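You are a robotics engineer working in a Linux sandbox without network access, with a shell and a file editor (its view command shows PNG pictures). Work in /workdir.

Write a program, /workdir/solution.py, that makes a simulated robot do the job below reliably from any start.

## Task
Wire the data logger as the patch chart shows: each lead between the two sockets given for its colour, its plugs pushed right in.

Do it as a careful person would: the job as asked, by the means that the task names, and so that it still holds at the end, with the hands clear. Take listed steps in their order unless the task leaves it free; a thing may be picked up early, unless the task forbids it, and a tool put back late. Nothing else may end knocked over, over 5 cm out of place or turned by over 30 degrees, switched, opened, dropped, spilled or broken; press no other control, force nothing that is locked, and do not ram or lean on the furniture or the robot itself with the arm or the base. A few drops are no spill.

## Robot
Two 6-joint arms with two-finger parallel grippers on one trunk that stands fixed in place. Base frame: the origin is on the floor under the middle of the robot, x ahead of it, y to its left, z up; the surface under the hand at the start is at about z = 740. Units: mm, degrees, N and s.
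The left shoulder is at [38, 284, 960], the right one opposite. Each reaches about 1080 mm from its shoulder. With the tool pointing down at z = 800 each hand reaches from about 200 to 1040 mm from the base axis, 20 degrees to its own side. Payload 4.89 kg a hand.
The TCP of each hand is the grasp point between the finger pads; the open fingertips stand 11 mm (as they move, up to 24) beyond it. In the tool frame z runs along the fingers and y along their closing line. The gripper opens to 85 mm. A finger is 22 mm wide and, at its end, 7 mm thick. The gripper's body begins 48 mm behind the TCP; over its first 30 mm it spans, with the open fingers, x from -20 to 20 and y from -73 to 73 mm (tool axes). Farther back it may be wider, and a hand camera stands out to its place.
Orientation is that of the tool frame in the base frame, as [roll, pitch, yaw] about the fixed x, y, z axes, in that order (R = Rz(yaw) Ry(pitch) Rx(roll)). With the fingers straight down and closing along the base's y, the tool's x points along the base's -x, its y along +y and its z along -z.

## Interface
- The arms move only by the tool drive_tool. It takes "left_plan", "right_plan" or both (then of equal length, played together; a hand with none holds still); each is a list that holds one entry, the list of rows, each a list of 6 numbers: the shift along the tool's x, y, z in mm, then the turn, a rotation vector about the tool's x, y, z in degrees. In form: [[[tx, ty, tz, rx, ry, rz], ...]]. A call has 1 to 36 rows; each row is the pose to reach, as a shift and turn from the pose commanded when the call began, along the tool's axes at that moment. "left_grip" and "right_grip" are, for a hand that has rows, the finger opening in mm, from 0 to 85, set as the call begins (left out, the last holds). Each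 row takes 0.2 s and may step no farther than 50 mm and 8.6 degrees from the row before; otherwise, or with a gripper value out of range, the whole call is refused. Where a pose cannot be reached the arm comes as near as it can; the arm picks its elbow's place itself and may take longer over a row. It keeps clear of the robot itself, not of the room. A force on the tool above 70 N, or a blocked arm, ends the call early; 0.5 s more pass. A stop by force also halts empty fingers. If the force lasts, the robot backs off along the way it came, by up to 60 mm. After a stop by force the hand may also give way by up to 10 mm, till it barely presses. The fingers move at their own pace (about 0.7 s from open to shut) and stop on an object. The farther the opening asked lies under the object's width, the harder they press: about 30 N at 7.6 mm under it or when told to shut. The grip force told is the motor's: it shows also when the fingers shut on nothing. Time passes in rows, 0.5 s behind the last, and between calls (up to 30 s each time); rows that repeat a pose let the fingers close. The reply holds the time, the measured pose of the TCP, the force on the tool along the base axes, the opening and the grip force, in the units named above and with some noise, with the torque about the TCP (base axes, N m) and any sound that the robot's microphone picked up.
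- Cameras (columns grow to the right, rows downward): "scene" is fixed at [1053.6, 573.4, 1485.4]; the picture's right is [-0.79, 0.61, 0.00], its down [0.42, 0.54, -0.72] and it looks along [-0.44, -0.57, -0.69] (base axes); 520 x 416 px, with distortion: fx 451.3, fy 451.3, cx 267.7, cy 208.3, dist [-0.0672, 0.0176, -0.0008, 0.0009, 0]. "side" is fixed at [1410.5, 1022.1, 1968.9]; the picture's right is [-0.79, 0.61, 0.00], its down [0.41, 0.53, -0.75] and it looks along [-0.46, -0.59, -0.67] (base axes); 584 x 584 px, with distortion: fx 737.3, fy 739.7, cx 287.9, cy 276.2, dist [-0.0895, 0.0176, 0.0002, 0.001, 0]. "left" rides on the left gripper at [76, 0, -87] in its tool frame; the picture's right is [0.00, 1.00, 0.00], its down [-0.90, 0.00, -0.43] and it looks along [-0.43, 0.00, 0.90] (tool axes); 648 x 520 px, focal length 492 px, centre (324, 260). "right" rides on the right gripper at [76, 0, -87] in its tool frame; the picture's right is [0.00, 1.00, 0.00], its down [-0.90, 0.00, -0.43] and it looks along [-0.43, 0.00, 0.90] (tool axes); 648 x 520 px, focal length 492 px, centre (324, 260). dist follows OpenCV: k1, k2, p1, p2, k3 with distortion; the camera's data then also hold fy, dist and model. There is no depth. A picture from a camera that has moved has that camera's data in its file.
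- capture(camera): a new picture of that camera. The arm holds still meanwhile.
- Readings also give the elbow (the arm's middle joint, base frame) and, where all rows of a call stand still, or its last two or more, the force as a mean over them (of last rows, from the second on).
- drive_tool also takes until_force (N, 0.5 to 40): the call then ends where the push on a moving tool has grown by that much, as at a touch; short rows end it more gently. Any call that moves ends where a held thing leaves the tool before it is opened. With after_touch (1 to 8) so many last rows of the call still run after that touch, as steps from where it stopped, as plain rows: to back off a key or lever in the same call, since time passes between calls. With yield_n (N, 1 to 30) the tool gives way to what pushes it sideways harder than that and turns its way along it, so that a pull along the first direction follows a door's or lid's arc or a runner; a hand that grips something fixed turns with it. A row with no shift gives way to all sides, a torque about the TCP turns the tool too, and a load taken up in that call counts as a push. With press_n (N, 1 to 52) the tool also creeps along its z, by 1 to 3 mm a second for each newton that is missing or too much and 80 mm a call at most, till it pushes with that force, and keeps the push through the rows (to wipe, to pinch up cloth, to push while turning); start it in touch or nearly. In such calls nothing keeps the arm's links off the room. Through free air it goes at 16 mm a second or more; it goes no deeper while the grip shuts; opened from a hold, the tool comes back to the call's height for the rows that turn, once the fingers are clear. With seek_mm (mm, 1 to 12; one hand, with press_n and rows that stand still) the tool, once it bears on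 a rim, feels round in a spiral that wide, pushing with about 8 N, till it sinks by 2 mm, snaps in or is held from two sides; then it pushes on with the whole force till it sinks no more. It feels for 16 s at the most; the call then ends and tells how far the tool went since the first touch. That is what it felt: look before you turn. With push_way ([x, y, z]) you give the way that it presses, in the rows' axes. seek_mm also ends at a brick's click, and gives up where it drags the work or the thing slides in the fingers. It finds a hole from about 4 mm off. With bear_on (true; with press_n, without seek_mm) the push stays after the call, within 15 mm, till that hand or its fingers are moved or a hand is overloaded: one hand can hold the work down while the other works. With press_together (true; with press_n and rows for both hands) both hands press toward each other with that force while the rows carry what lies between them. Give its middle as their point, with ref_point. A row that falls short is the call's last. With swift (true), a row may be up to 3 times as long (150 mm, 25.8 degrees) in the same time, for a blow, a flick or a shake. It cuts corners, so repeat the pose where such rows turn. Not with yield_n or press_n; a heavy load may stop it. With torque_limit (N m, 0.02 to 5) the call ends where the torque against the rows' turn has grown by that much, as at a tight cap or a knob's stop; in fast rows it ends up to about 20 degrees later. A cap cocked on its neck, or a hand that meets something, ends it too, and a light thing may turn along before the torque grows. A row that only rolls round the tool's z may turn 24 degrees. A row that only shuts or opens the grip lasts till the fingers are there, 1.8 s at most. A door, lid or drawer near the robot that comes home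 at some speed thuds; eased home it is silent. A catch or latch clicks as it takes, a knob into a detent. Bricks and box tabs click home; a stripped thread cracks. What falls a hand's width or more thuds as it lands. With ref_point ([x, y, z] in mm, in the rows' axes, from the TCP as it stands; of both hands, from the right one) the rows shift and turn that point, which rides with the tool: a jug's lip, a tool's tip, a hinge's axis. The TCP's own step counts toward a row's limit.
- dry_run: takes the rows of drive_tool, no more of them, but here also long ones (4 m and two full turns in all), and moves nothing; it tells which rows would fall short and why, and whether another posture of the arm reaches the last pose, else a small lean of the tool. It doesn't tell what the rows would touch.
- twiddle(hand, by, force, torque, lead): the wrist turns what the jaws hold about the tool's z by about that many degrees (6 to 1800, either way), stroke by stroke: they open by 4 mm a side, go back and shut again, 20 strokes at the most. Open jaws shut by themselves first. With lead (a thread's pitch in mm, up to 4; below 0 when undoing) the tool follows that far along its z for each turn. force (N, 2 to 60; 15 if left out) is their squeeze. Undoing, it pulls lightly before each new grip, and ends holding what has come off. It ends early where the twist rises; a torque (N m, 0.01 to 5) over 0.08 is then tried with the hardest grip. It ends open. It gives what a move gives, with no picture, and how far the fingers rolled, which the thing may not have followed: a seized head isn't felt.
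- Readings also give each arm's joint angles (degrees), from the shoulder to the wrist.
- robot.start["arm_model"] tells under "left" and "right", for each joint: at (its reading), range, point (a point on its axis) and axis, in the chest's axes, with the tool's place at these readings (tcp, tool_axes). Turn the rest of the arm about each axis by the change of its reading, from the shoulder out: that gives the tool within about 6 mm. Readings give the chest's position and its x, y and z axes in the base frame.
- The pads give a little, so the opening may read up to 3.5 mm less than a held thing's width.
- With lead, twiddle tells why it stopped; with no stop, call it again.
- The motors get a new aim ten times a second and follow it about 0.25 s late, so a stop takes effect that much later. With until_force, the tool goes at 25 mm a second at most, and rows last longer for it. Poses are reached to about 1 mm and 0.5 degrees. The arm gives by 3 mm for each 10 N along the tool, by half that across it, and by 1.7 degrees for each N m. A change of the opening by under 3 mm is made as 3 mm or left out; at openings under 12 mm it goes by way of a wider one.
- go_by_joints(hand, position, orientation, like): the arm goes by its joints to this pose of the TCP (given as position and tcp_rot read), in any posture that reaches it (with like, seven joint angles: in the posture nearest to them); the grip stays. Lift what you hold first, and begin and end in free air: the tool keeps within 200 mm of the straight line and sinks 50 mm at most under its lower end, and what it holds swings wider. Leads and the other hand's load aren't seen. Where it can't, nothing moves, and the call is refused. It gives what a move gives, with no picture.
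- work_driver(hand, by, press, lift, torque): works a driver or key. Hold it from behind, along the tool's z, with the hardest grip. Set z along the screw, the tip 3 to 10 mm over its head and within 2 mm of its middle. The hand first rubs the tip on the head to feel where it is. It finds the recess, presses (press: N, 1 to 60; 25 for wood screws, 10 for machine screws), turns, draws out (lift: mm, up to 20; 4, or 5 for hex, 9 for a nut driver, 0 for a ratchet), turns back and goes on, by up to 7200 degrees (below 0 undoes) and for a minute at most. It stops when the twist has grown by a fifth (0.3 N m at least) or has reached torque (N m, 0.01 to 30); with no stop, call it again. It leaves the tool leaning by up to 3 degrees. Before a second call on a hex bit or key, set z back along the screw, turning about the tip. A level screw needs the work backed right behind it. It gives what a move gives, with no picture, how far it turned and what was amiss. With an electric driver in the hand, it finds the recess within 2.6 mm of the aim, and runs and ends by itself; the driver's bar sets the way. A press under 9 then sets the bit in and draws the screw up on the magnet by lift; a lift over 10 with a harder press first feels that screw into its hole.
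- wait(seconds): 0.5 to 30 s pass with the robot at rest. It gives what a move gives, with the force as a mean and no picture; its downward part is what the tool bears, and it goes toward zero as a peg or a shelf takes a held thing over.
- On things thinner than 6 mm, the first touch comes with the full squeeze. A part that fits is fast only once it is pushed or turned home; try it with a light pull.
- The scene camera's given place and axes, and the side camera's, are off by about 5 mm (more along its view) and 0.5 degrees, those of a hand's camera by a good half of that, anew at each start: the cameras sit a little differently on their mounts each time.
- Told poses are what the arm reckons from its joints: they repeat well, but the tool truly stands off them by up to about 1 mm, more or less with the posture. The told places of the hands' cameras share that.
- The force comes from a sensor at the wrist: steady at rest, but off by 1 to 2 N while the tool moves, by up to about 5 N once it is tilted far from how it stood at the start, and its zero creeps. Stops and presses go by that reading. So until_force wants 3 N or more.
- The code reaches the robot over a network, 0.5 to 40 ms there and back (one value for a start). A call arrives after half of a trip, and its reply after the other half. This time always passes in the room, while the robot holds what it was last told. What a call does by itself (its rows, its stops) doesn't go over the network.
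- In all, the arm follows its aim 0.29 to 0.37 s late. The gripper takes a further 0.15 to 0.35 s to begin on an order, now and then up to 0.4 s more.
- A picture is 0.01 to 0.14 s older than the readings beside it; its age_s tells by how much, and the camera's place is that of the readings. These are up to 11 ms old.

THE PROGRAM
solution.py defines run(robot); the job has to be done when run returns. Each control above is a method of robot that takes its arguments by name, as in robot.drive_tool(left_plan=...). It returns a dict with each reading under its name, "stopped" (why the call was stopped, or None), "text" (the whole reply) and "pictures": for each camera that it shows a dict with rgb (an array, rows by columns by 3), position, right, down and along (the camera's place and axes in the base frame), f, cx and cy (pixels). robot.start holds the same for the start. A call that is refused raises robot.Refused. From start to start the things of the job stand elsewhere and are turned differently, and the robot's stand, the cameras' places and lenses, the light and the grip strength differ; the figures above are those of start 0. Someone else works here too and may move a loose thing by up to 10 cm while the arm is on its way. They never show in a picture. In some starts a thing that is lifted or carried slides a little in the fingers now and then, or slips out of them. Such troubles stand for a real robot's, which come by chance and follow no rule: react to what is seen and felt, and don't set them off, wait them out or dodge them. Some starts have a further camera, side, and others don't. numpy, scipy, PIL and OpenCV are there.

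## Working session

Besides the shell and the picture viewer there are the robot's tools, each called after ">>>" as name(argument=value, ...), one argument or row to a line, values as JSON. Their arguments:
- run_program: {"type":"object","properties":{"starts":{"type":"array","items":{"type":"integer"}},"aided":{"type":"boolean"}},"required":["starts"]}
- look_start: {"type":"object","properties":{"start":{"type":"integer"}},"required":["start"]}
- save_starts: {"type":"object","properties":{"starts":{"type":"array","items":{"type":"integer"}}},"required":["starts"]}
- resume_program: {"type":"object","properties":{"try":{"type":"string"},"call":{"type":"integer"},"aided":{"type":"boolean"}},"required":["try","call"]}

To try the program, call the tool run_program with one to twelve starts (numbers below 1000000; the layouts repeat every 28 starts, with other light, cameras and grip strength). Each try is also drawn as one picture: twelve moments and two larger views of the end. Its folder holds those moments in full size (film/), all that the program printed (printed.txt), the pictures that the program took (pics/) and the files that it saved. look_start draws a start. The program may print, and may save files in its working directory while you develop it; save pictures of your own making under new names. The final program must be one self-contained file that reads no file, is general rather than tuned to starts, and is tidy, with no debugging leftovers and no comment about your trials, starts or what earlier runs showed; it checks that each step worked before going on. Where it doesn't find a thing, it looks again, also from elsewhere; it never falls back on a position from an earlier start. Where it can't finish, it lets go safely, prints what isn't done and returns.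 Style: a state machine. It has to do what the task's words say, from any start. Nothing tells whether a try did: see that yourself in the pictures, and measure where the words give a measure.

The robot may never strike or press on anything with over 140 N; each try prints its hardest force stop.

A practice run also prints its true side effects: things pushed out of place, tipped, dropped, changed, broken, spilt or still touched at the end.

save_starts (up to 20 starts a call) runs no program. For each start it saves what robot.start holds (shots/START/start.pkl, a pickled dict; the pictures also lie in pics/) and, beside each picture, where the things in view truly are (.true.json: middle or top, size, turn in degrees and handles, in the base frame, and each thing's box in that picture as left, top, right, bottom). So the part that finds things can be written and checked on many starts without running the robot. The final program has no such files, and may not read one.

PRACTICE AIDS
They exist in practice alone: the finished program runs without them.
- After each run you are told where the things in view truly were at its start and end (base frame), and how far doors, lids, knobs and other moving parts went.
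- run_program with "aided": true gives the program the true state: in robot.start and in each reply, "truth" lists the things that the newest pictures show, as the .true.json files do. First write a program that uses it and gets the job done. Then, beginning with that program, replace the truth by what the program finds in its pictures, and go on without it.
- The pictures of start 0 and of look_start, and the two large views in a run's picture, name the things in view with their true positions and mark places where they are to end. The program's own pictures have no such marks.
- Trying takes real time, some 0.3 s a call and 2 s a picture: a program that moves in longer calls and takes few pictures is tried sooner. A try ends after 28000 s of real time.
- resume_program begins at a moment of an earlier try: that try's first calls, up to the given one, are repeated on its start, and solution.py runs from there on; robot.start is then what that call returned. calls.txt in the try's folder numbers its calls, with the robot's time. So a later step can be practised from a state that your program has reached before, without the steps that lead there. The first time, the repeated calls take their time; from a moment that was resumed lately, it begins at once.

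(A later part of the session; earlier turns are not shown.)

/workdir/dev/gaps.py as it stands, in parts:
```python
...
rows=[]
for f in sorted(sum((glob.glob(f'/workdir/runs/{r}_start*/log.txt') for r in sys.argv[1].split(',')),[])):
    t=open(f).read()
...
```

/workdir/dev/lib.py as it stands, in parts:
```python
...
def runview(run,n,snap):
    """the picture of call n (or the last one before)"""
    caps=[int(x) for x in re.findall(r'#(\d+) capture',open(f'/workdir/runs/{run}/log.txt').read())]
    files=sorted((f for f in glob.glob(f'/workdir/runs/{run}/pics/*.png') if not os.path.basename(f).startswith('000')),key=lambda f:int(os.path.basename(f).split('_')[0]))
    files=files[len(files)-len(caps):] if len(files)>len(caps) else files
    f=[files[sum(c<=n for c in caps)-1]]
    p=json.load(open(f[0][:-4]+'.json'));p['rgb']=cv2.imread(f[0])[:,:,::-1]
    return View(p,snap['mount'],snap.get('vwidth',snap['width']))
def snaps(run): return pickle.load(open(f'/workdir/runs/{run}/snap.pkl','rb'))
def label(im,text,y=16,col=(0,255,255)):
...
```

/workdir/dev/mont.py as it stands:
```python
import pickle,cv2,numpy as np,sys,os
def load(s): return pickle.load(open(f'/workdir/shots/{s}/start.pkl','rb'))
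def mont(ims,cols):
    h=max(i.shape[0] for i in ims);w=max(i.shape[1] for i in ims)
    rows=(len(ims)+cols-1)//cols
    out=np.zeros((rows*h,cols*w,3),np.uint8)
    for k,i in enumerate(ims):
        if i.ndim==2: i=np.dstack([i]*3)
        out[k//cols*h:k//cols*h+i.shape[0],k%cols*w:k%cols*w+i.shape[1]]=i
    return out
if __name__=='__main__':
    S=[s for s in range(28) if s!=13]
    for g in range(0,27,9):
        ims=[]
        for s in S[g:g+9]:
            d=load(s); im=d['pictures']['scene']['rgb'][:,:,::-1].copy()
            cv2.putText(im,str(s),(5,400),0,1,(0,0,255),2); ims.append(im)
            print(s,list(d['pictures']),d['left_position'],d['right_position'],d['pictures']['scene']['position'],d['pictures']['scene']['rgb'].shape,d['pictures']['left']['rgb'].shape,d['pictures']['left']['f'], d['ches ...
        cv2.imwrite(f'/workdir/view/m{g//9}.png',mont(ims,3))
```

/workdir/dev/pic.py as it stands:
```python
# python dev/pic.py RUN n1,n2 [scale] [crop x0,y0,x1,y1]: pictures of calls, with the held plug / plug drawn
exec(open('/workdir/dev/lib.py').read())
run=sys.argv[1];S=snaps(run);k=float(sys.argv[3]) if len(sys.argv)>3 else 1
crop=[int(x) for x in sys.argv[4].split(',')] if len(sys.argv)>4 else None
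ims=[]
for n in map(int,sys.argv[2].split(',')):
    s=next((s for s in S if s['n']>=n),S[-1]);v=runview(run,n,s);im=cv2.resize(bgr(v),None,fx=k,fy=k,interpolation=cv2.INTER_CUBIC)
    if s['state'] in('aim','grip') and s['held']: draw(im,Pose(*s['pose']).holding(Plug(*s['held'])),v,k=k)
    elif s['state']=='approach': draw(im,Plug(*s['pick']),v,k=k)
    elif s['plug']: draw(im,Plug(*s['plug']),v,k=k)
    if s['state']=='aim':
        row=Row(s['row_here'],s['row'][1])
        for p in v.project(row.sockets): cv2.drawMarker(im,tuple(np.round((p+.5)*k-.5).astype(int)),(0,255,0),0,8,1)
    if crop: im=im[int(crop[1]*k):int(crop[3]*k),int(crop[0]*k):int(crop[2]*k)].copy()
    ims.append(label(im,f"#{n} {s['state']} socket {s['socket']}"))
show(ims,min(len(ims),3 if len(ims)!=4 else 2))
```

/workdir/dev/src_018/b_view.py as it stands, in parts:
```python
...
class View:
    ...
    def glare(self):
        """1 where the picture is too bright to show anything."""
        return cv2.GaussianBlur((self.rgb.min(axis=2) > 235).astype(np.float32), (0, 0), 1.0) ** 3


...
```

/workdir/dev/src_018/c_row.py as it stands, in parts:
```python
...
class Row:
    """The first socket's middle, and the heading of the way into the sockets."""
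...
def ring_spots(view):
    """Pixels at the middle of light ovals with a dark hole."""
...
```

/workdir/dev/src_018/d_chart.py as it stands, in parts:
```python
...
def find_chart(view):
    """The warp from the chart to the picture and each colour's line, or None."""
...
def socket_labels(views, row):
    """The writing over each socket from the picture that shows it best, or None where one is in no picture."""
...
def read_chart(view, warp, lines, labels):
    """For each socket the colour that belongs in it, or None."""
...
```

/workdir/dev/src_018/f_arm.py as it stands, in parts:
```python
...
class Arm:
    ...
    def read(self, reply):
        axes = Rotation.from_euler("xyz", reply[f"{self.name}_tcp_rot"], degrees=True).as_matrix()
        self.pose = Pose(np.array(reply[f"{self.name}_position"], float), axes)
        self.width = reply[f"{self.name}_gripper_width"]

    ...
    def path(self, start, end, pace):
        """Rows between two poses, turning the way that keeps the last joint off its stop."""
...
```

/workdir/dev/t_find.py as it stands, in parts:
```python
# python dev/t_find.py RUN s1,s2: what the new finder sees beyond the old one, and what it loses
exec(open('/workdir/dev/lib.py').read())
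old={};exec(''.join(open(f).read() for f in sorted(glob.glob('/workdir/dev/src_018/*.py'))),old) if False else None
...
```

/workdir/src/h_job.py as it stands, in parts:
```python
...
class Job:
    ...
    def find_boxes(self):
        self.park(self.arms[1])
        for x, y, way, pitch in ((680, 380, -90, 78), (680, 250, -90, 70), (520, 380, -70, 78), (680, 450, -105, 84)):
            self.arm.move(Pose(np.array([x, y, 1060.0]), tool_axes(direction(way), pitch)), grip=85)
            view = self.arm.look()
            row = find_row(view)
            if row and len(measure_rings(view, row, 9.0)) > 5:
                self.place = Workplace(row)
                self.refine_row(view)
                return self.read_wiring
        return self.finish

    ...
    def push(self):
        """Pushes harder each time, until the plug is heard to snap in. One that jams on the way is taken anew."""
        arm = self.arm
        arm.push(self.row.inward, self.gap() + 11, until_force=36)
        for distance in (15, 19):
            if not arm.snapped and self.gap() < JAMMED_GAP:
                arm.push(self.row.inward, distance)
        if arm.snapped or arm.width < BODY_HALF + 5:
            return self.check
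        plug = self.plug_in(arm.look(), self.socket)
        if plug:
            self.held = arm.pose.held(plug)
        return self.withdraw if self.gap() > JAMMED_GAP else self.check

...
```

```bash
cd /workdir && sed -i 's/self.gap() + 11, until_force=36/self.gap() + 14, until_force=36/; s/for distance in (15, 19):/for distance in (16, 19):/' src/h_job.py && awk '/#383 /,/#400 /' runs/019_start45/log.txt | cut -c1-170; awk '/#216 capture/,/#231 /' runs/019_start40/log.txt | grep -E "capture|^\[|ERR" | cut -c1-220; python dev/pic.py 019_start40 218,220,222,224 0.7; cp view/a.png view/b.png;  python dev/pic.py 019_start45 385,393,394 0.8
```

```text
   #383 t876.6 l rows5 {'until_force': 14.0} [435.3, 45.4, 800.0] f [1.9, 0.0, -1.1] w 14.0 36.8
[carry] t=876.6
   #384 t881.1 l rows11 {'until_force': 14.0} [435.9, 45.9, 892.3] f [2.1, -0.4, -1.4] w 14.0 37.0
   #385 t884.9 l rows9 {'until_force': 14.0} [403.9, 4.6, 839.3] f [2.0, -0.1, -0.3] w 14.0 36.6
   #386 t886.7 l rows4 {'until_force': 14.0} [405.0, 3.8, 815.2] f [1.7, 0.7, -1.0] w 14.0 37.3
[aim] t=886.7
   #387 capture
   held [12.  -0.2 33.8] [47.3  0.1 32.3]  rowshift [-0.1 -0.2 -0.2]
[enter] t=886.7
   #388 t889.3 l rows8 {'until_force': 10} [404.6, -26.5, 793.4] f [2.0, -0.1, -1.0] w 14.0 37.1
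   #389 t890.6 l rows8 {'until_force': 9} [403.8, -29.8, 793.3] f [1.4, 1.6, -0.1] w 14.0 36.9 stopped in row 4 (left hand): TOUCH
   #390 t891.6 l rows2  [404.2, -27.7, 793.0] f [2.1, -0.2, -0.5] w 14.0 37.1
   #391 t898.0 l rows2 {'press_n': 14, 'seek_mm': 6} [404.3, -41.7, 790.3] f [1.97, 6.67, -0.29] w 14.0 36.8 the left tool went since the first touch: [-0.1, -11.9, -2.7]
   gap 18.7
[push] t=898.0
   #392 t899.7 l rows11 {'until_force': 36} [404.4, -48.7, 791.5] f [2.5, 0.7, -0.2] w 14.0 36.4 stopped in row 6 (left hand): TOUCH
   #393 t900.7 l rows2  [404.5, -48.5, 791.4] f [1.49, -0.09, 2.14] w 14.0 36.9
   #394 capture
   gap 12.8
[withdraw] t=900.7
   #395 t902.7 l rows6  [404.3, -16.1, 790.1] f [1.3, -0.8, -0.3] w 14.0 36.6
[take_back] t=902.7
   #396 t905.6 l rows7 {'until_force': 14.0} [403.9, 4.2, 838.5] f [2.1, -0.1, -1.3] w 14.0 36.9
   #397 t909.4 l rows9 {'until_force': 14.0} [435.3, 44.9, 893.0] f [2.0, 0.6, -1.2] w 14.0 36.7
   #398 t913.9 l rows11 {'until_force': 14.0} [436.8, 45.8, 799.9] f [2.1, 0.2, -0.5] w 14.0 37.3
[put_down] t=913.9
   #399 t916.2 l rows8 {'until_force': 6} [436.4, 45.9, 767.9] f [1.6, 0.3, -0.4] w 14.0 36.8
   #400 t918.0 l rows4 {'left_grip': 21.0} [436.4, 45.9, 767.9] f [1.73, 0.4, -0.38] w 20.7 0.2
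   #216 capture
   seen gap -0.1 ERR [0.8 0.1 0.6] yaw 0.3 tilt est -0.2 true 0 at [936.0, -33.0, 772.0] [0. 0. 0.]
[choose] t=457.1
[study] t=457.1
   #218 capture
[choose] t=459.4
[search] t=459.4
   #220 capture
[choose] t=462.9
[study] t=462.9
   #222 capture
   left Grasp(along=-21, pitch=30, yaw=0, roll=0, lift=1.3) direct True crossings [-1.  3.  4.  5.  6.  7.  8.] yellow(136,100,-20) rest yellow(136,100,-20) ERR [ 0.5  0.6 -2.3] yaw -1.4 tilt est 0.0 true 0 at [843.0, 67
[approach] t=466.3
   #224 capture
   [842.5  61.2 747.7] ERR [ 0.7  1.4 -2.2] yaw 0.7 tilt est -1.0 true 0 at [843.0, 67.0, 750.0]
[grip] t=471.2
[let_go] t=478.1
```

View /workdir/view/b.png

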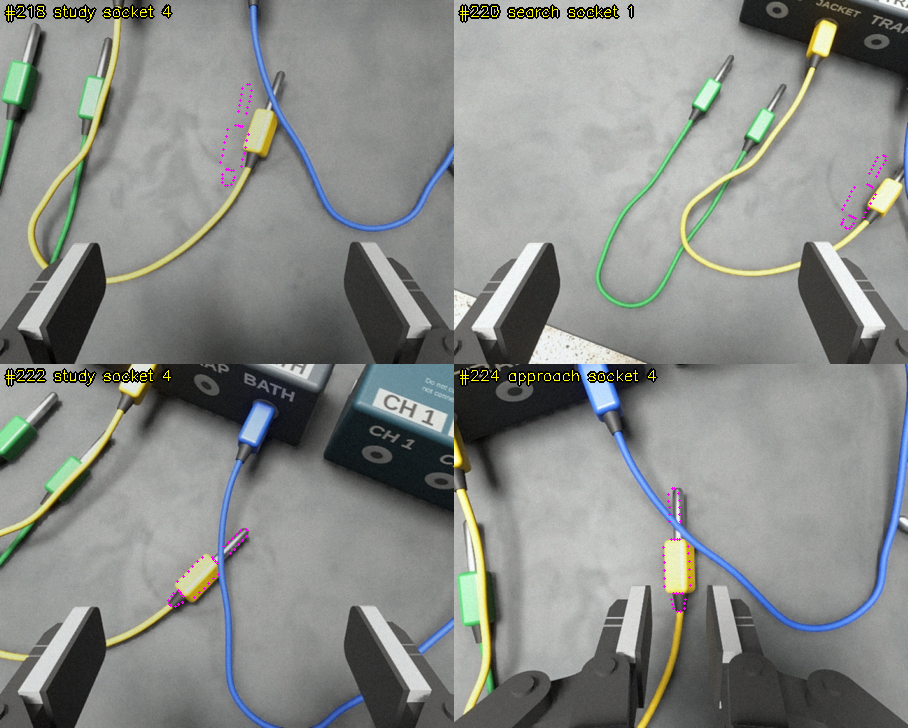

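View /workdir/view/a.png

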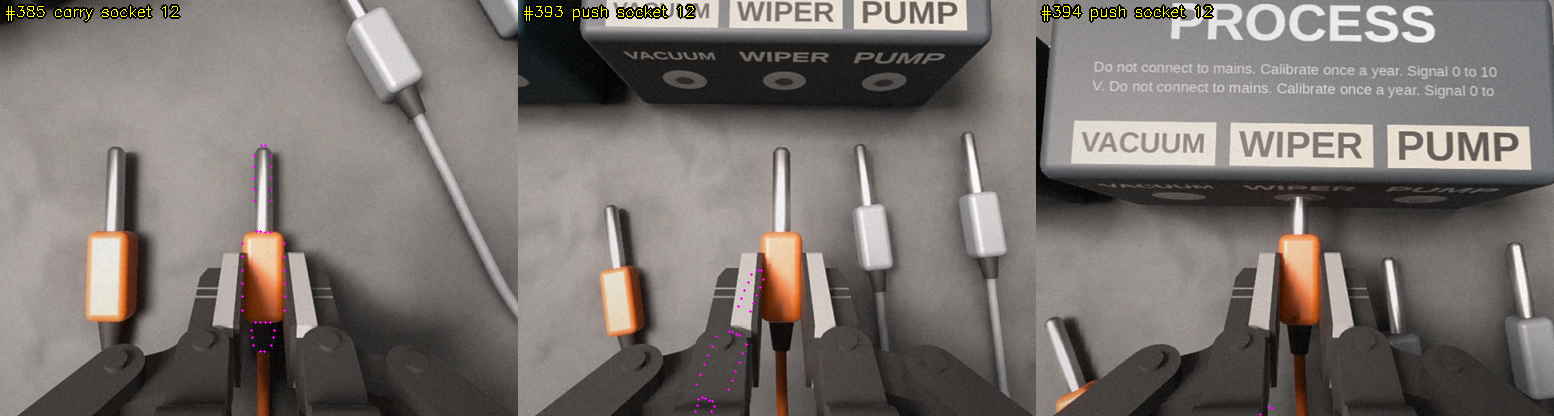

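```bash
cd /workdir && awk '/#223 /,/#233 /' runs/019_start40/log.txt | cut -c1-170; grep -h -B7 "^\[let_go\]" runs/018_start0/log.txt runs/019_start33/log.txt | cut -c1-170; python dev/pic.py 019_start40 224,233 0.8
```

```text
   #223 t471.2 l rows10 {'left_grip': 21.0} [856.4, 102.9, 831.2] f [1.5, -1.1, 1.9] w 20.8 0.0
   #224 capture
   [842.5  61.2 747.7] ERR [ 0.7  1.4 -2.2] yaw 0.7 tilt est -1.0 true 0 at [843.0, 67.0, 750.0]
[grip] t=471.2
   #225 t472.5 l rows2  [854.5, 96.5, 806.6] f [1.2, -0.7, 2.2] w 20.8 0.1
   #226 t475.1 l rows9 {'until_force': 6} [851.5, 87.0, 770.8] f [1.0, 0.0, 4.8] w 20.8 0.5 stopped in row 9 (left hand): TOUCH
   #227 t476.1 l rows2  [851.5, 87.1, 770.9] f [0.6, -0.2, 4.4] w 20.8 0.7
   #228 t478.1 l rows4 {'left_grip': 0.0} [851.7, 87.8, 772.4] f [0.51, 1.05, 6.3] w 0.0 33.0
[let_go] t=478.1
   #229 t480.4 l rows4 {'left_grip': 21.0} [851.6, 87.8, 771.9] f [1.45, -0.71, 2.55] w 20.8 0.0
   #230 t483.8 l rows10 {'until_force': 10} [856.8, 103.0, 833.1] f [1.7, -0.9, 1.3] w 20.8 0.0
   #231 t490.5 l rows20 {'until_force': 10} [857.0, 103.1, 980.1] f [1.8, -0.6, 1.3] w 20.8 0.0
[choose] t=490.5
=== socket 4 yellow seat
[study] t=490.5
   #232 t493.1 l rows6 {'left_grip': 85.0} [869.3, 127.5, 867.0] f [1.48, -0.48, 1.46] w 85.1 0.1
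   #233 capture
   #229 t547.9 l rows11 {'left_grip': 31.799999999999997} [908.2, 79.5, 835.3] f [1.5, -0.4, 2.5] w 31.9 0.0
   #230 capture
   [963.3  67.6 745.6] ERR [ 0.3  1.2 -1.1] yaw 0.1 tilt est -3.1 true 0 at [958.0, 67.0, 747.0]
[grip] t=547.9
   #231 t549.2 l rows2  [914.9, 75.1, 811.3] f [1.2, 0.3, 2.7] w 31.9 0.0
   #232 t551.7 l rows9 {'until_force': 6} [929.5, 70.1, 774.3] f [0.8, -0.3, 2.5] w 31.9 0.1
   #233 t553.8 l rows4 {'left_grip': 0.0} [929.1, 70.1, 775.7] f [-0.61, -0.65, 4.77] w 0.0 25.4
[let_go] t=553.8
--
   #274 capture
   [755.2  15.1 745.8] ERR [ 0.1  1.6 -4.1] yaw -4.2 tilt est -0.8 true 6 at [750.0, 14.0, 750.0]
[grip] t=713.1
   #275 t714.4 l rows2  [721.4, 27.0, 804.7] f [2.0, 0.7, -0.3] w 32.4 0.0
   #276 t717.0 l rows10 {'until_force': 6} [730.4, 19.8, 765.4] f [1.2, 0.8, -0.1] w 32.4 0.1
   #277 t718.9 l rows4 {'left_grip': 0.0} [730.5, 19.8, 765.8] f [1.81, 1.12, 0.3] w 18.7 34.1
   #278 capture
[let_go] t=718.9
```

```bash
cd /workdir && grep -h "left the tool\|thud\|slid\|refused" runs/01[6789]_start*/log.txt | cut -c1-200 | head; grep -c "appr $" runs/01[89]_start*/trace.txt | grep -v ":0"; grep -ho "heard: .*" runs/01[89]_start*/log.txt | sort | uniq -c; grep -h "   held" runs/01[89]_start*/log.txt | sed -E 's/.*held \[([^]]*)\].*/\1/' | awk '{print int($1/2)*2, int($3/2)*2}' | sort | uniq -c | sort -rn | head -20; ls runs/019_start45; head -c 600 runs/019_start45/printed.txt
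```

```text
   #504 t1157.0 l rows4 {'left_grip': 0.0} [817.1, 84.6, 767.6] f [0.6, -0.77, 2.53] w 14.8 30.0 stops so far: 5, the hardest at 103 N stopped in row 4 (left hand): the held thing left the tool
   #509 t1164.2 l rows11 {'until_force': 14.0} [803.0, 84.0, 840.0] f [0.4, -0.7, 1.9] w 14.4 30.1 stops so far: 5, the hardest at 103 N stopped in row 1 (left hand): the held thing left the tool
   #349 t740.3 l rows5 {'until_force': 14.0} [646.6, 173.4, 780.0] f [-0.2, -0.2, -1.3] w 0.0 30.6 stopped in row 5 (left hand): the held thing left the tool
   #230 t495.6 l rows20 {'until_force': 10} [882.7, 124.9, 980.4] f [-0.1, 0.6, 0.0] w 14.0 0.2 heard: thud, thud
   #605 t1227.7 l rows21 {'until_force': 14.0} [405.9, 106.1, 974.4] f [-0.7, -1.5, -1.4] w 14.1 30.8 heard: thud, thud, thud
   #142 t267.7 l rows4 {'left_grip': 0.0} [932.0, 11.7, 775.4] f [2.65, 0.68, 2.73] w 0.0 29.5 stopped in row 4 (left hand): the held thing left the tool
   #170 t330.4 l rows17 {'until_force': 14.0} [739.9, 74.0, 1256.7] f [0.9, 0.1, 0.2] w 14.0 39.3 heard: thud
runs/018_start19/trace.txt:1
runs/018_start20/trace.txt:1
      3 heard: pop
    293 heard: snap
      5 heard: snap stopped in row 10 (left hand): TOUCH
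     18 heard: snap stopped in row 2 (left hand): it sank and bears again, or is held from two sides
      1 heard: snap stopped in row 2 (right hand): it sank and bears again, or is held from two sides
      1 heard: snap stopped in row 6 (left hand): TOUCH
      7 heard: snap stopped in row 9 (left hand): TOUCH
      1 heard: thud
    236 12 30
    235 12 32
     74 10 32
     26 10 34
     15 10 30
     13 8 34
     12 14 32
      9 14 30
      8 16 28
      7 18 28
      7 -14 16
      6 10 36
      5 16 34
      5 16 32
      5 12 38
      4 8 36
      4 18 30
      4 14 28
      3 22 26
      3 20 26
calls.txt
film
film.png
log.txt
pics
printed.txt
snap.pkl
solution.py
trace.txt
seated 14 picks 20 sim 1226.5 real 1652
```

```bash
cd /workdir && cat src/c_row.py src/d_chart.py
```

```text
# ---------------------------------------------------------------- the row of sockets

@dataclass
class Row:
    """The first socket's middle, and the heading of the way into the sockets."""
    first: np.ndarray
    yaw: float

    @property
    def inward(self):
        return direction(self.yaw)

    @property
    def rightward(self):
        return np.cross(self.inward, UP)

    @property
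    def sockets(self):
        return self.first + np.outer(SOCKET_STEPS, self.rightward)

    @property
    def bench(self):
        return self.first[2] - SOCKET_HEIGHT

    def point(self, along, out, height):
        """A place given along the row, out from its front and over the bench."""
        return self.first + along * self.rightward - out * self.inward + (height - SOCKET_HEIGHT) * UP

    def along(self, points):
        return (points - self.first) @ self.rightward

    def out(self, points):
        return (self.first - points) @ self.inward

    def distance(self, points):
        """How far points lie from the block that the boxes make together."""
        local = np.stack([self.along(points), self.out(points), points[..., 2] - self.bench], axis=-1)
        nearest = np.clip(local, (-BOX_END, -BOX_DEPTH, 0), (SOCKET_STEPS[-1] + BOX_END, 0, BOX_HEIGHT))
        return np.linalg.norm(local - nearest, axis=-1)

    def hides(self, points, eye):
        """Whether the boxes stand between the eye and points."""
        rays = (eye - points) / (eye[2] - points[..., 2:])
        return np.any([self.distance(points + rays * rise) < 2 for rise in range(0, 64, 8)], axis=0)


def ring_spots(view):
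    """Pixels at the middle of light ovals with a dark hole."""
    grey = cv2.GaussianBlur(view.rgb.mean(axis=2), (0, 0), 0.6)
    spots = []
    for level in np.geomspace(30, 220, 16):
        outlines, tree = cv2.findContours((grey > level).astype(np.uint8), cv2.RETR_CCOMP, cv2.CHAIN_APPROX_NONE)
        for outline, (_, _, child, _) in zip(outlines, tree[0] if outlines else []):
            if child < 0 or tree[0][child][0] >= 0 or not 16 < len(outline) < 300:
                continue
            middle, (short, long), _ = cv2.fitEllipse(outline)
            area, hole = cv2.contourArea(outline), outlines[child][:, 0]
            if (abs(area / (np.pi * short * long / 4 + 1) - 1) < 0.08 and long < 2.5 * short
                    and cv2.contourArea(hole) < 0.45 * area and length(hole.mean(axis=0) - middle) < 0.12 * long
                    and all(length(spot - middle) > 4 for spot in spots)):
                spots.append(np.array(middle))
    return np.reshape(spots, (-1, 2))


def find_row(view):
    """The row that explains most rings in a picture, or None where too few fit."""
    spots = view.on_level(ring_spots(view), BENCH_Z + SOCKET_HEIGHT)
    best, most = None, 8
    for first, second in itertools.permutations(spots, 2):
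        span = length(second - first)
        if (second - first) @ view.axes[:, 0] < 0 or not 110 < span < 140:
            continue
        for start in SOCKET_STEPS:
            places = first + np.outer(SOCKET_STEPS - start, second - first) / 126.0
            gaps = np.linalg.norm(places[:, None] - spots, axis=2)
            found = gaps.min(axis=1) < 6
            if found.sum() > most:
                best, most = (SOCKET_STEPS[found], spots[gaps.argmin(axis=1)[found]]), found.sum()
    if best is None:
        return None
    way, first = np.polyfit(*best, 1)
    return Row(view.position + (first - view.position) / length(way), heading(np.cross(UP, way)))


def measure_rings(view, row, reach=6.0):
    """For each socket whose ring shows within `reach` of where the row has it: the pixel of its middle."""
    step, half = 0.25, RING_RADIUS + 2
    radii = np.hypot(*np.meshgrid(*[np.arange(-half, half + step / 2, step)] * 2))
    pattern = cv2.GaussianBlur(((radii < RING_RADIUS) & (radii > HOLE_RADIUS)).astype(np.float32), (0, 0), 2)
    offsets = np.arange(-half - reach, half + reach + step / 2, step)
    grey, found = view.rgb.mean(axis=2), {}
    for index, socket in enumerate(row.sockets):
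        facing = unit(socket - view.position) @ row.inward
        if facing < 0.2 or not view.shows(grid(socket, row.rightward, UP, [-half, half], [-half, half])).all():
            continue
        patch = view.sample(grey, grid(socket, row.rightward, -UP, offsets, offsets))
        fit = cv2.matchTemplate(patch, pattern, cv2.TM_CCOEFF_NORMED)
        down, across = np.unravel_index(fit.argmax(), fit.shape)
        if fit.max() > 0.8 and 0 < min(down, across) and max(down, across) < len(fit) - 1:
            shift = np.array([across + peak_shift(*fit[down, across - 1:across + 2]),
                              down + peak_shift(*fit[down - 1:down + 2, across])]) * step - reach
            found[index] = view.project(socket + shift[0] * row.rightward - shift[1] * UP)
    return found


def fit_row(sightings, row, mount, free_row=True):
    """Fits the row and the camera's mount to the rings seen in several pictures; each may be a little misplaced."""
    def unpack(values):
        return (Row(values[:3], values[3]) if free_row else row), values[4:10], values[10:].reshape(-1, 6)

    def misfit(values):
        trial, trial_mount, slips = unpack(values)
        errors = [trial_mount / [5, 5, 7, 0.6, 0.6, 0.6], (slips / [0.4, 0.4, 0.4, 0.05, 0.05, 0.05]).ravel()]
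        for (view, rings), slip in zip(sightings, slips):
            view.remount(trial_mount + slip)
            errors.append((view.project(trial.sockets[list(rings)]) - list(rings.values())).ravel() / 0.25)
        return np.concatenate(errors)

    start = np.concatenate([row.first, [row.yaw], mount, np.zeros(6 * len(sightings))])
    row, mount, _ = unpack(least_squares(misfit, start, loss="soft_l1", f_scale=2.0, max_nfev=30).x)
    for view, _ in sightings:
        view.remount(mount)
    return row, mount


def row_nearby(view, row):
    """The row as this picture has it, which takes out the small error of the arm's posture."""
    rings = measure_rings(view, row, 4.0)
    if not rings:
        return row

    def misfit(shift):
        errors = view.project(row.sockets[list(rings)] + shift) - list(rings.values())
        return np.concatenate([errors.ravel() / 0.8, shift / [1.5, 1.0, 0.8]])

    return Row(row.first + least_squares(misfit, np.zeros(3), loss="soft_l1", f_scale=2.0).x, row.yaw)


# ---------------------------------------------------------------- the chart

def colour_bars(view, colour):
    """The left and right ends of long, thin, nearly level patches of a colour."""
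    mask = (view.painted(colour) > 0.7).astype(np.uint8)
    mask = cv2.morphologyEx(mask, cv2.MORPH_OPEN, np.ones((2, 5), np.uint8), anchor=(2, 0))
    count, labels, sizes, _ = cv2.connectedComponentsWithStats(mask)
    bars = []
    for label in range(1, count):
        if sizes[label, cv2.CC_STAT_WIDTH] > 70:
            pixels = np.argwhere(labels == label)[:, ::-1]
            middle = pixels.mean(axis=0)
            spreads, ways = np.linalg.eigh(np.cov(pixels.T))
            way = ways[:, 1] * np.sign(ways[0, 1])
            if spreads[1] > 80 * spreads[0] and way[0] > 0.9:
                bars.append(middle + np.outer(np.percentile((pixels - middle) @ way, (0.5, 99.5)), way))
    return bars


def on_chart(warp, across, down):
    """Pixels of a grid on the chart, where the drawn leads go across from 0 to 1 and lie one unit apart."""
    return cv2.perspectiveTransform(np.dstack(np.meshgrid(across, down)).astype(float), warp)


def find_chart(view):
    """The warp from the chart to the picture and each colour's line, or None."""
    def scatter(bars):
        return np.abs(np.diff(sorted(bars, key=lambda bar: bar[0, 1]), axis=0)[:, :, 0]).max()

    choices = list(itertools.product(*(colour_bars(view, colour)[:4] for colour in HUES)))
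    if not choices:
        return None
    bars = np.array(min(choices, key=scatter))
    order = np.argsort(bars[:, :, 1].sum(axis=1))
    gaps = np.linalg.norm(np.diff(bars[order].mean(axis=1), axis=0), axis=1)
    lines = np.zeros(len(bars))
    lines[order] = np.cumsum([0, *np.round(gaps / np.median(gaps))])
    places = np.array([(end, line) for line in lines for end in (0, 1)], float)
    warp = cv2.findHomography(places, bars.reshape(-1, 2))[0]
    if warp is None or lines.max() > 6 or len(set(lines)) < len(lines):
        return None
    if np.abs(cv2.perspectiveTransform(places[None], warp)[0] - bars.reshape(-1, 2)).max() > 4:
        return None

    def drawn(line):
        shade = sample(view.light, on_chart(warp, np.linspace(0.2, 0.8, 25), line + np.array([0.0, 0.3])))
        return np.percentile(shade[1] - shade[0], 20)

    grey = max(set(range(int(lines.max()) - 6, 7)) - set(lines), key=drawn)
    return warp, dict(zip(COLOURS, [*lines, grey]))


class Card:
    """Where the chart stands."""

    def __init__(self, view, warp):
        across, down = np.linspace(0, 1, 3), np.linspace(0, 6, 3)
        pixels = (on_chart(warp, across, down).reshape(-1, 2) - view.centre) / view.focus
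        flat = grid(np.zeros(3), *np.diag(CHART_UNITS)[:2], across, down).reshape(-1, 3)
        _, swing, shift = cv2.solvePnP(flat, pixels, np.eye(3), None)
        self.origin, self.axes = view.position + view.axes @ shift.ravel(), view.axes @ cv2.Rodrigues(swing)[0]

    def distance(self, points):
        local = (points - self.origin) @ self.axes
        return np.linalg.norm(local - np.clip(local, *CHART_CORNERS * CHART_UNITS), axis=-1)


def lettering(ink):
    """The writing in the middle of a patch, cut out and brought to one size."""
    ink = cv2.GaussianBlur(ink.astype(np.float32), (0, 0), 1.0)
    ink = ink - cv2.morphologyEx(ink, cv2.MORPH_OPEN, np.ones((31, 31), np.uint8))
    _, _, boxes, _ = cv2.connectedComponentsWithStats((ink > 0.45 * np.percentile(ink, 98)).astype(np.uint8))
    left, top, width, height, _ = boxes[1:].T
    letters = ((height > 0.25 * len(ink)) & (top > 0) & (top + height < len(ink))
               & (left > 0) & (left + width < ink.shape[1]))
    if not letters.any():
        return np.zeros((32, 128), np.float32)
    rows = slice(int(np.median(top[letters])), int(np.median((top + height)[letters])))
    columns = slice(left[letters].min(), (left + width)[letters].max())
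    return cv2.GaussianBlur(cv2.resize(ink[rows, columns], (128, 32), interpolation=cv2.INTER_AREA), (0, 0), 1.2)


def socket_labels(views, row):
    """The writing over each socket from the picture that shows it best, or None where one is in no picture."""
    labels = []
    for socket in row.sockets:
        patch = grid(socket + 29 * UP, row.rightward, -UP, np.arange(-21, 21, 0.25), np.arange(0, 19, 0.25))
        corners = patch[::15, ::33].reshape(-1, 3)
        clear = [view for view in views if view.shows(corners).all() and not view.hides(corners).any()]
        if not clear:
            return None
        view = max(clear, key=lambda view: (socket - view.position) @ row.inward / length(socket - view.position) ** 2)
        labels.append(lettering(view.sample(view.rgb.mean(axis=2), patch)))
    return labels


def match_words(words, labels, first_column):
    """For each word the label that it equals, or None where the reading is in doubt."""
    def alike(word, label):
        padded = cv2.copyMakeBorder(word[:, first_column:], 2, 2, 4, 4, cv2.BORDER_REPLICATE)
        return cv2.matchTemplate(padded, label[:, first_column:], cv2.TM_CCOEFF_NORMED).max()

    scores = np.array([[alike(word, label) for label in labels] for word in words])
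    lines, chosen = linear_sum_assignment(-scores)
    own = scores[lines, chosen]
    swapped = scores[:, chosen] + scores[:, chosen].T - own - own[:, None]
    sure = np.sort(own)[1] > 0.55 and swapped[~np.eye(len(own), dtype=bool)].max() < -0.12
    return chosen if sure else None


def read_chart(view, warp, lines, labels):
    """For each socket the colour that belongs in it, or None."""
    wiring = {}
    for sockets, across, first_column in ((SOURCES, (-0.62, -0.01), 0), (CHANNELS, (1.01, 1.5), 88)):
        words = []
        for line in lines.values():
            pixels = on_chart(warp, np.arange(*across, 1 / 300), line + np.arange(-0.7, 0.5, 1 / 55))
            words.append(lettering(-sample(view.rgb.mean(axis=2), pixels)))
        chosen = match_words(words, [labels[socket] for socket in sockets], first_column)
        if chosen is None:
            return None
        wiring.update({sockets[label]: colour for label, colour in zip(chosen, lines)})
    return wiring
```

```bash
cd /workdir && grep -l "heard: thud" runs/01[89]_start*/log.txt; grep -B14 -A3 "heard: thud" runs/01[89]_start*/log.txt | cut -d: -f2- | sed 's/.*log.txt-//' | cut -c1-170; awk 'length>120{print FILENAME": "FNR": "length}' src/*.py
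```

```text
runs/018_start20/log.txt
[grip] t=293.0
   #161 t294.2 l rows2  [821.2, -10.8, 808.9] f [0.1, -0.7, 0.2] w 21.2 0.1
 6} [822.5, -20.0, 771.5] f [0.3, -0.5, 0.6] w 21.2 0.2
 0.0} [822.5, -20.3, 771.0] f [0.25, -0.56, 1.06] w 14.0 39.1
   #164 capture
   held [11.5  0.2 34.6] [48.4  0.1 30.7] ERR [-0.5 -0.3 -1. ] yaw -0.0 tilt est -2.4 true 0 at [825.0, -43.0, 748.0] rowshift None
[lift] t=298.6
 14.0} [822.6, -20.0, 772.8] f [0.1, -0.9, 0.3] w 14.0 38.8
 14.0} [822.5, -20.1, 802.3] f [0.1, -1.2, -0.4] w 14.0 37.9
[draw_out] t=302.0
 14.0} [852.5, -41.0, 976.6] f [0.7, -0.4, -0.5] w 14.0 38.7
 14.0} [852.6, -41.4, 1126.4] f [1.0, -0.1, -0.4] w 14.0 39.0
 14.0} [852.5, -31.6, 1260.9] f [1.5, 0.4, -0.6] w 14.0 39.0
[land] t=323.3
   #170 t330.4 l rows17 {'until_force': 14.0} [739.9, 74.0, 1256.7] f [0.9, 0.1, 0.2] w 14.0 39.3 heard: thud
   #171 capture
 14.0} [890.6, -138.1, 1260.3] f [1.0, 1.4, 0.9] w 14.0 39.0
 14.0} [886.7, -140.1, 1202.1] f [1.2, 1.0, 0.6] w 14.0 38.7
src/e_plug.py: 235: 123
src/g_plan.py: 330: 121
src/g_plan.py: 353: 122
src/h_job.py: 41: 121
src/h_job.py: 203: 122
src/h_job.py: 356: 121
src/h_job.py: 679: 123
```

```bash
cd /workdir && cat > dev/t_margin.py <<'EOF'
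exec(open('/workdir/dev/lib.py').read())
src=open('/workdir/src/d_chart.py').read().replace("    sure = np.sort","    M.append((np.sort(own)[1],swapped[~np.eye(len(own), dtype=bool)].max()))\n    sure = np.sort");exec(src)
for d in sorted(sum((glob.glob(f'/workdir/runs/{r}_start*') for r in sys.argv[1].split(',')),[])):
    run=d.split('/')[-1]
    if not os.path.exists(d+'/snap.pkl'): continue
    S=snaps(run);sn=[s for s in S if s['state']=='read_wiring'][0];row=Row(*sn['row']);M=[]
    caps=[int(x) for x in re.findall(r'#(\d+) capture',open(d+'/log.txt').read())];caps=[c for c in caps if c<=sn['n']]
    V=[runview(run,c,dict(sn,vwidth=85)) for c in caps]
    ch=find_chart(V[-5]);read_chart(V[-5],*ch,socket_labels(V[-4:],row))
    print(run,len(caps),'rings',len(ring_spots(V[0])),np.round(M,2).ravel(),'bright',int(np.median(V[-2].rgb)),'glare %.2f'%V[-2].glare.mean())
EOF
python dev/t_margin.py 018,019
```

```text
018_start0 6 rings 14 [ 0.75 -1.04  0.89 -0.16] bright 122 glare 0.00
018_start1 6 rings 14 [ 0.95 -1.36  0.96 -0.26] bright 129 glare 0.01
018_start11 6 rings 14 [ 0.93 -1.28  0.95 -0.23] bright 141 glare 0.02
018_start14 6 rings 14 [ 0.95 -1.35  0.98 -0.25] bright 142 glare 0.01
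018_start15 6 rings 14 [ 0.75 -0.94  0.89 -0.18] bright 132 glare 0.00
018_start16 6 rings 14 [ 0.92 -1.28  0.96 -0.2 ] bright 133 glare 0.00
018_start18 6 rings 14 [ 0.86 -1.21  0.94 -0.15] bright 154 glare 0.04
018_start19 6 rings 14 [ 0.8  -1.12  0.92 -0.18] bright 109 glare 0.00
018_start20 6 rings 14 [ 0.89 -1.26  0.96 -0.17] bright 221 glare 0.21
018_start4 6 rings 14 [ 0.96 -1.34  0.98 -0.26] bright 142 glare 0.02
018_start6 6 rings 14 [ 0.81 -1.15  0.93 -0.24] bright 124 glare 0.00
018_start7 6 rings 14 [ 0.91 -1.3   0.97 -0.25] bright 137 glare 0.01
019_start30 6 rings 14 [ 0.92 -1.28  0.94 -0.2 ] bright 141 glare 0.02
019_start31 6 rings 14 [ 0.85 -1.18  0.93 -0.18] bright 139 glare 0.02
019_start33 6 rings 14 [ 0.89 -1.33  0.97 -0.21] bright 144 glare 0.02
019_start36 6 rings 14 [ 0.82 -1.16  0.93 -0.22] bright 131 glare 0.01
019_start37 6 rings 14 [ 0.91 -1.29  0.96 -0.18] bright 154 glare 0.03
019_start38 6 rings 14 [ 0.86 -1.22  0.95 -0.22] bright 124 glare 0.00
019_start40 6 rings 14 [ 0.77 -1.05  0.89 -0.18] bright 122 glare 0.00
019_start45 6 rings 14 [ 0.81 -1.13  0.92 -0.16] bright 124 glare 0.00
019_start49 6 rings 14 [ 0.69 -0.88  0.89 -0.21] bright 129 glare 0.01
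019_start51 6 rings 14 [ 0.81 -1.13  0.92 -0.18] bright 120 glare 0.00
019_start52 6 rings 14 [ 0.88 -1.19  0.93 -0.16] bright 166 glare 0.05
```

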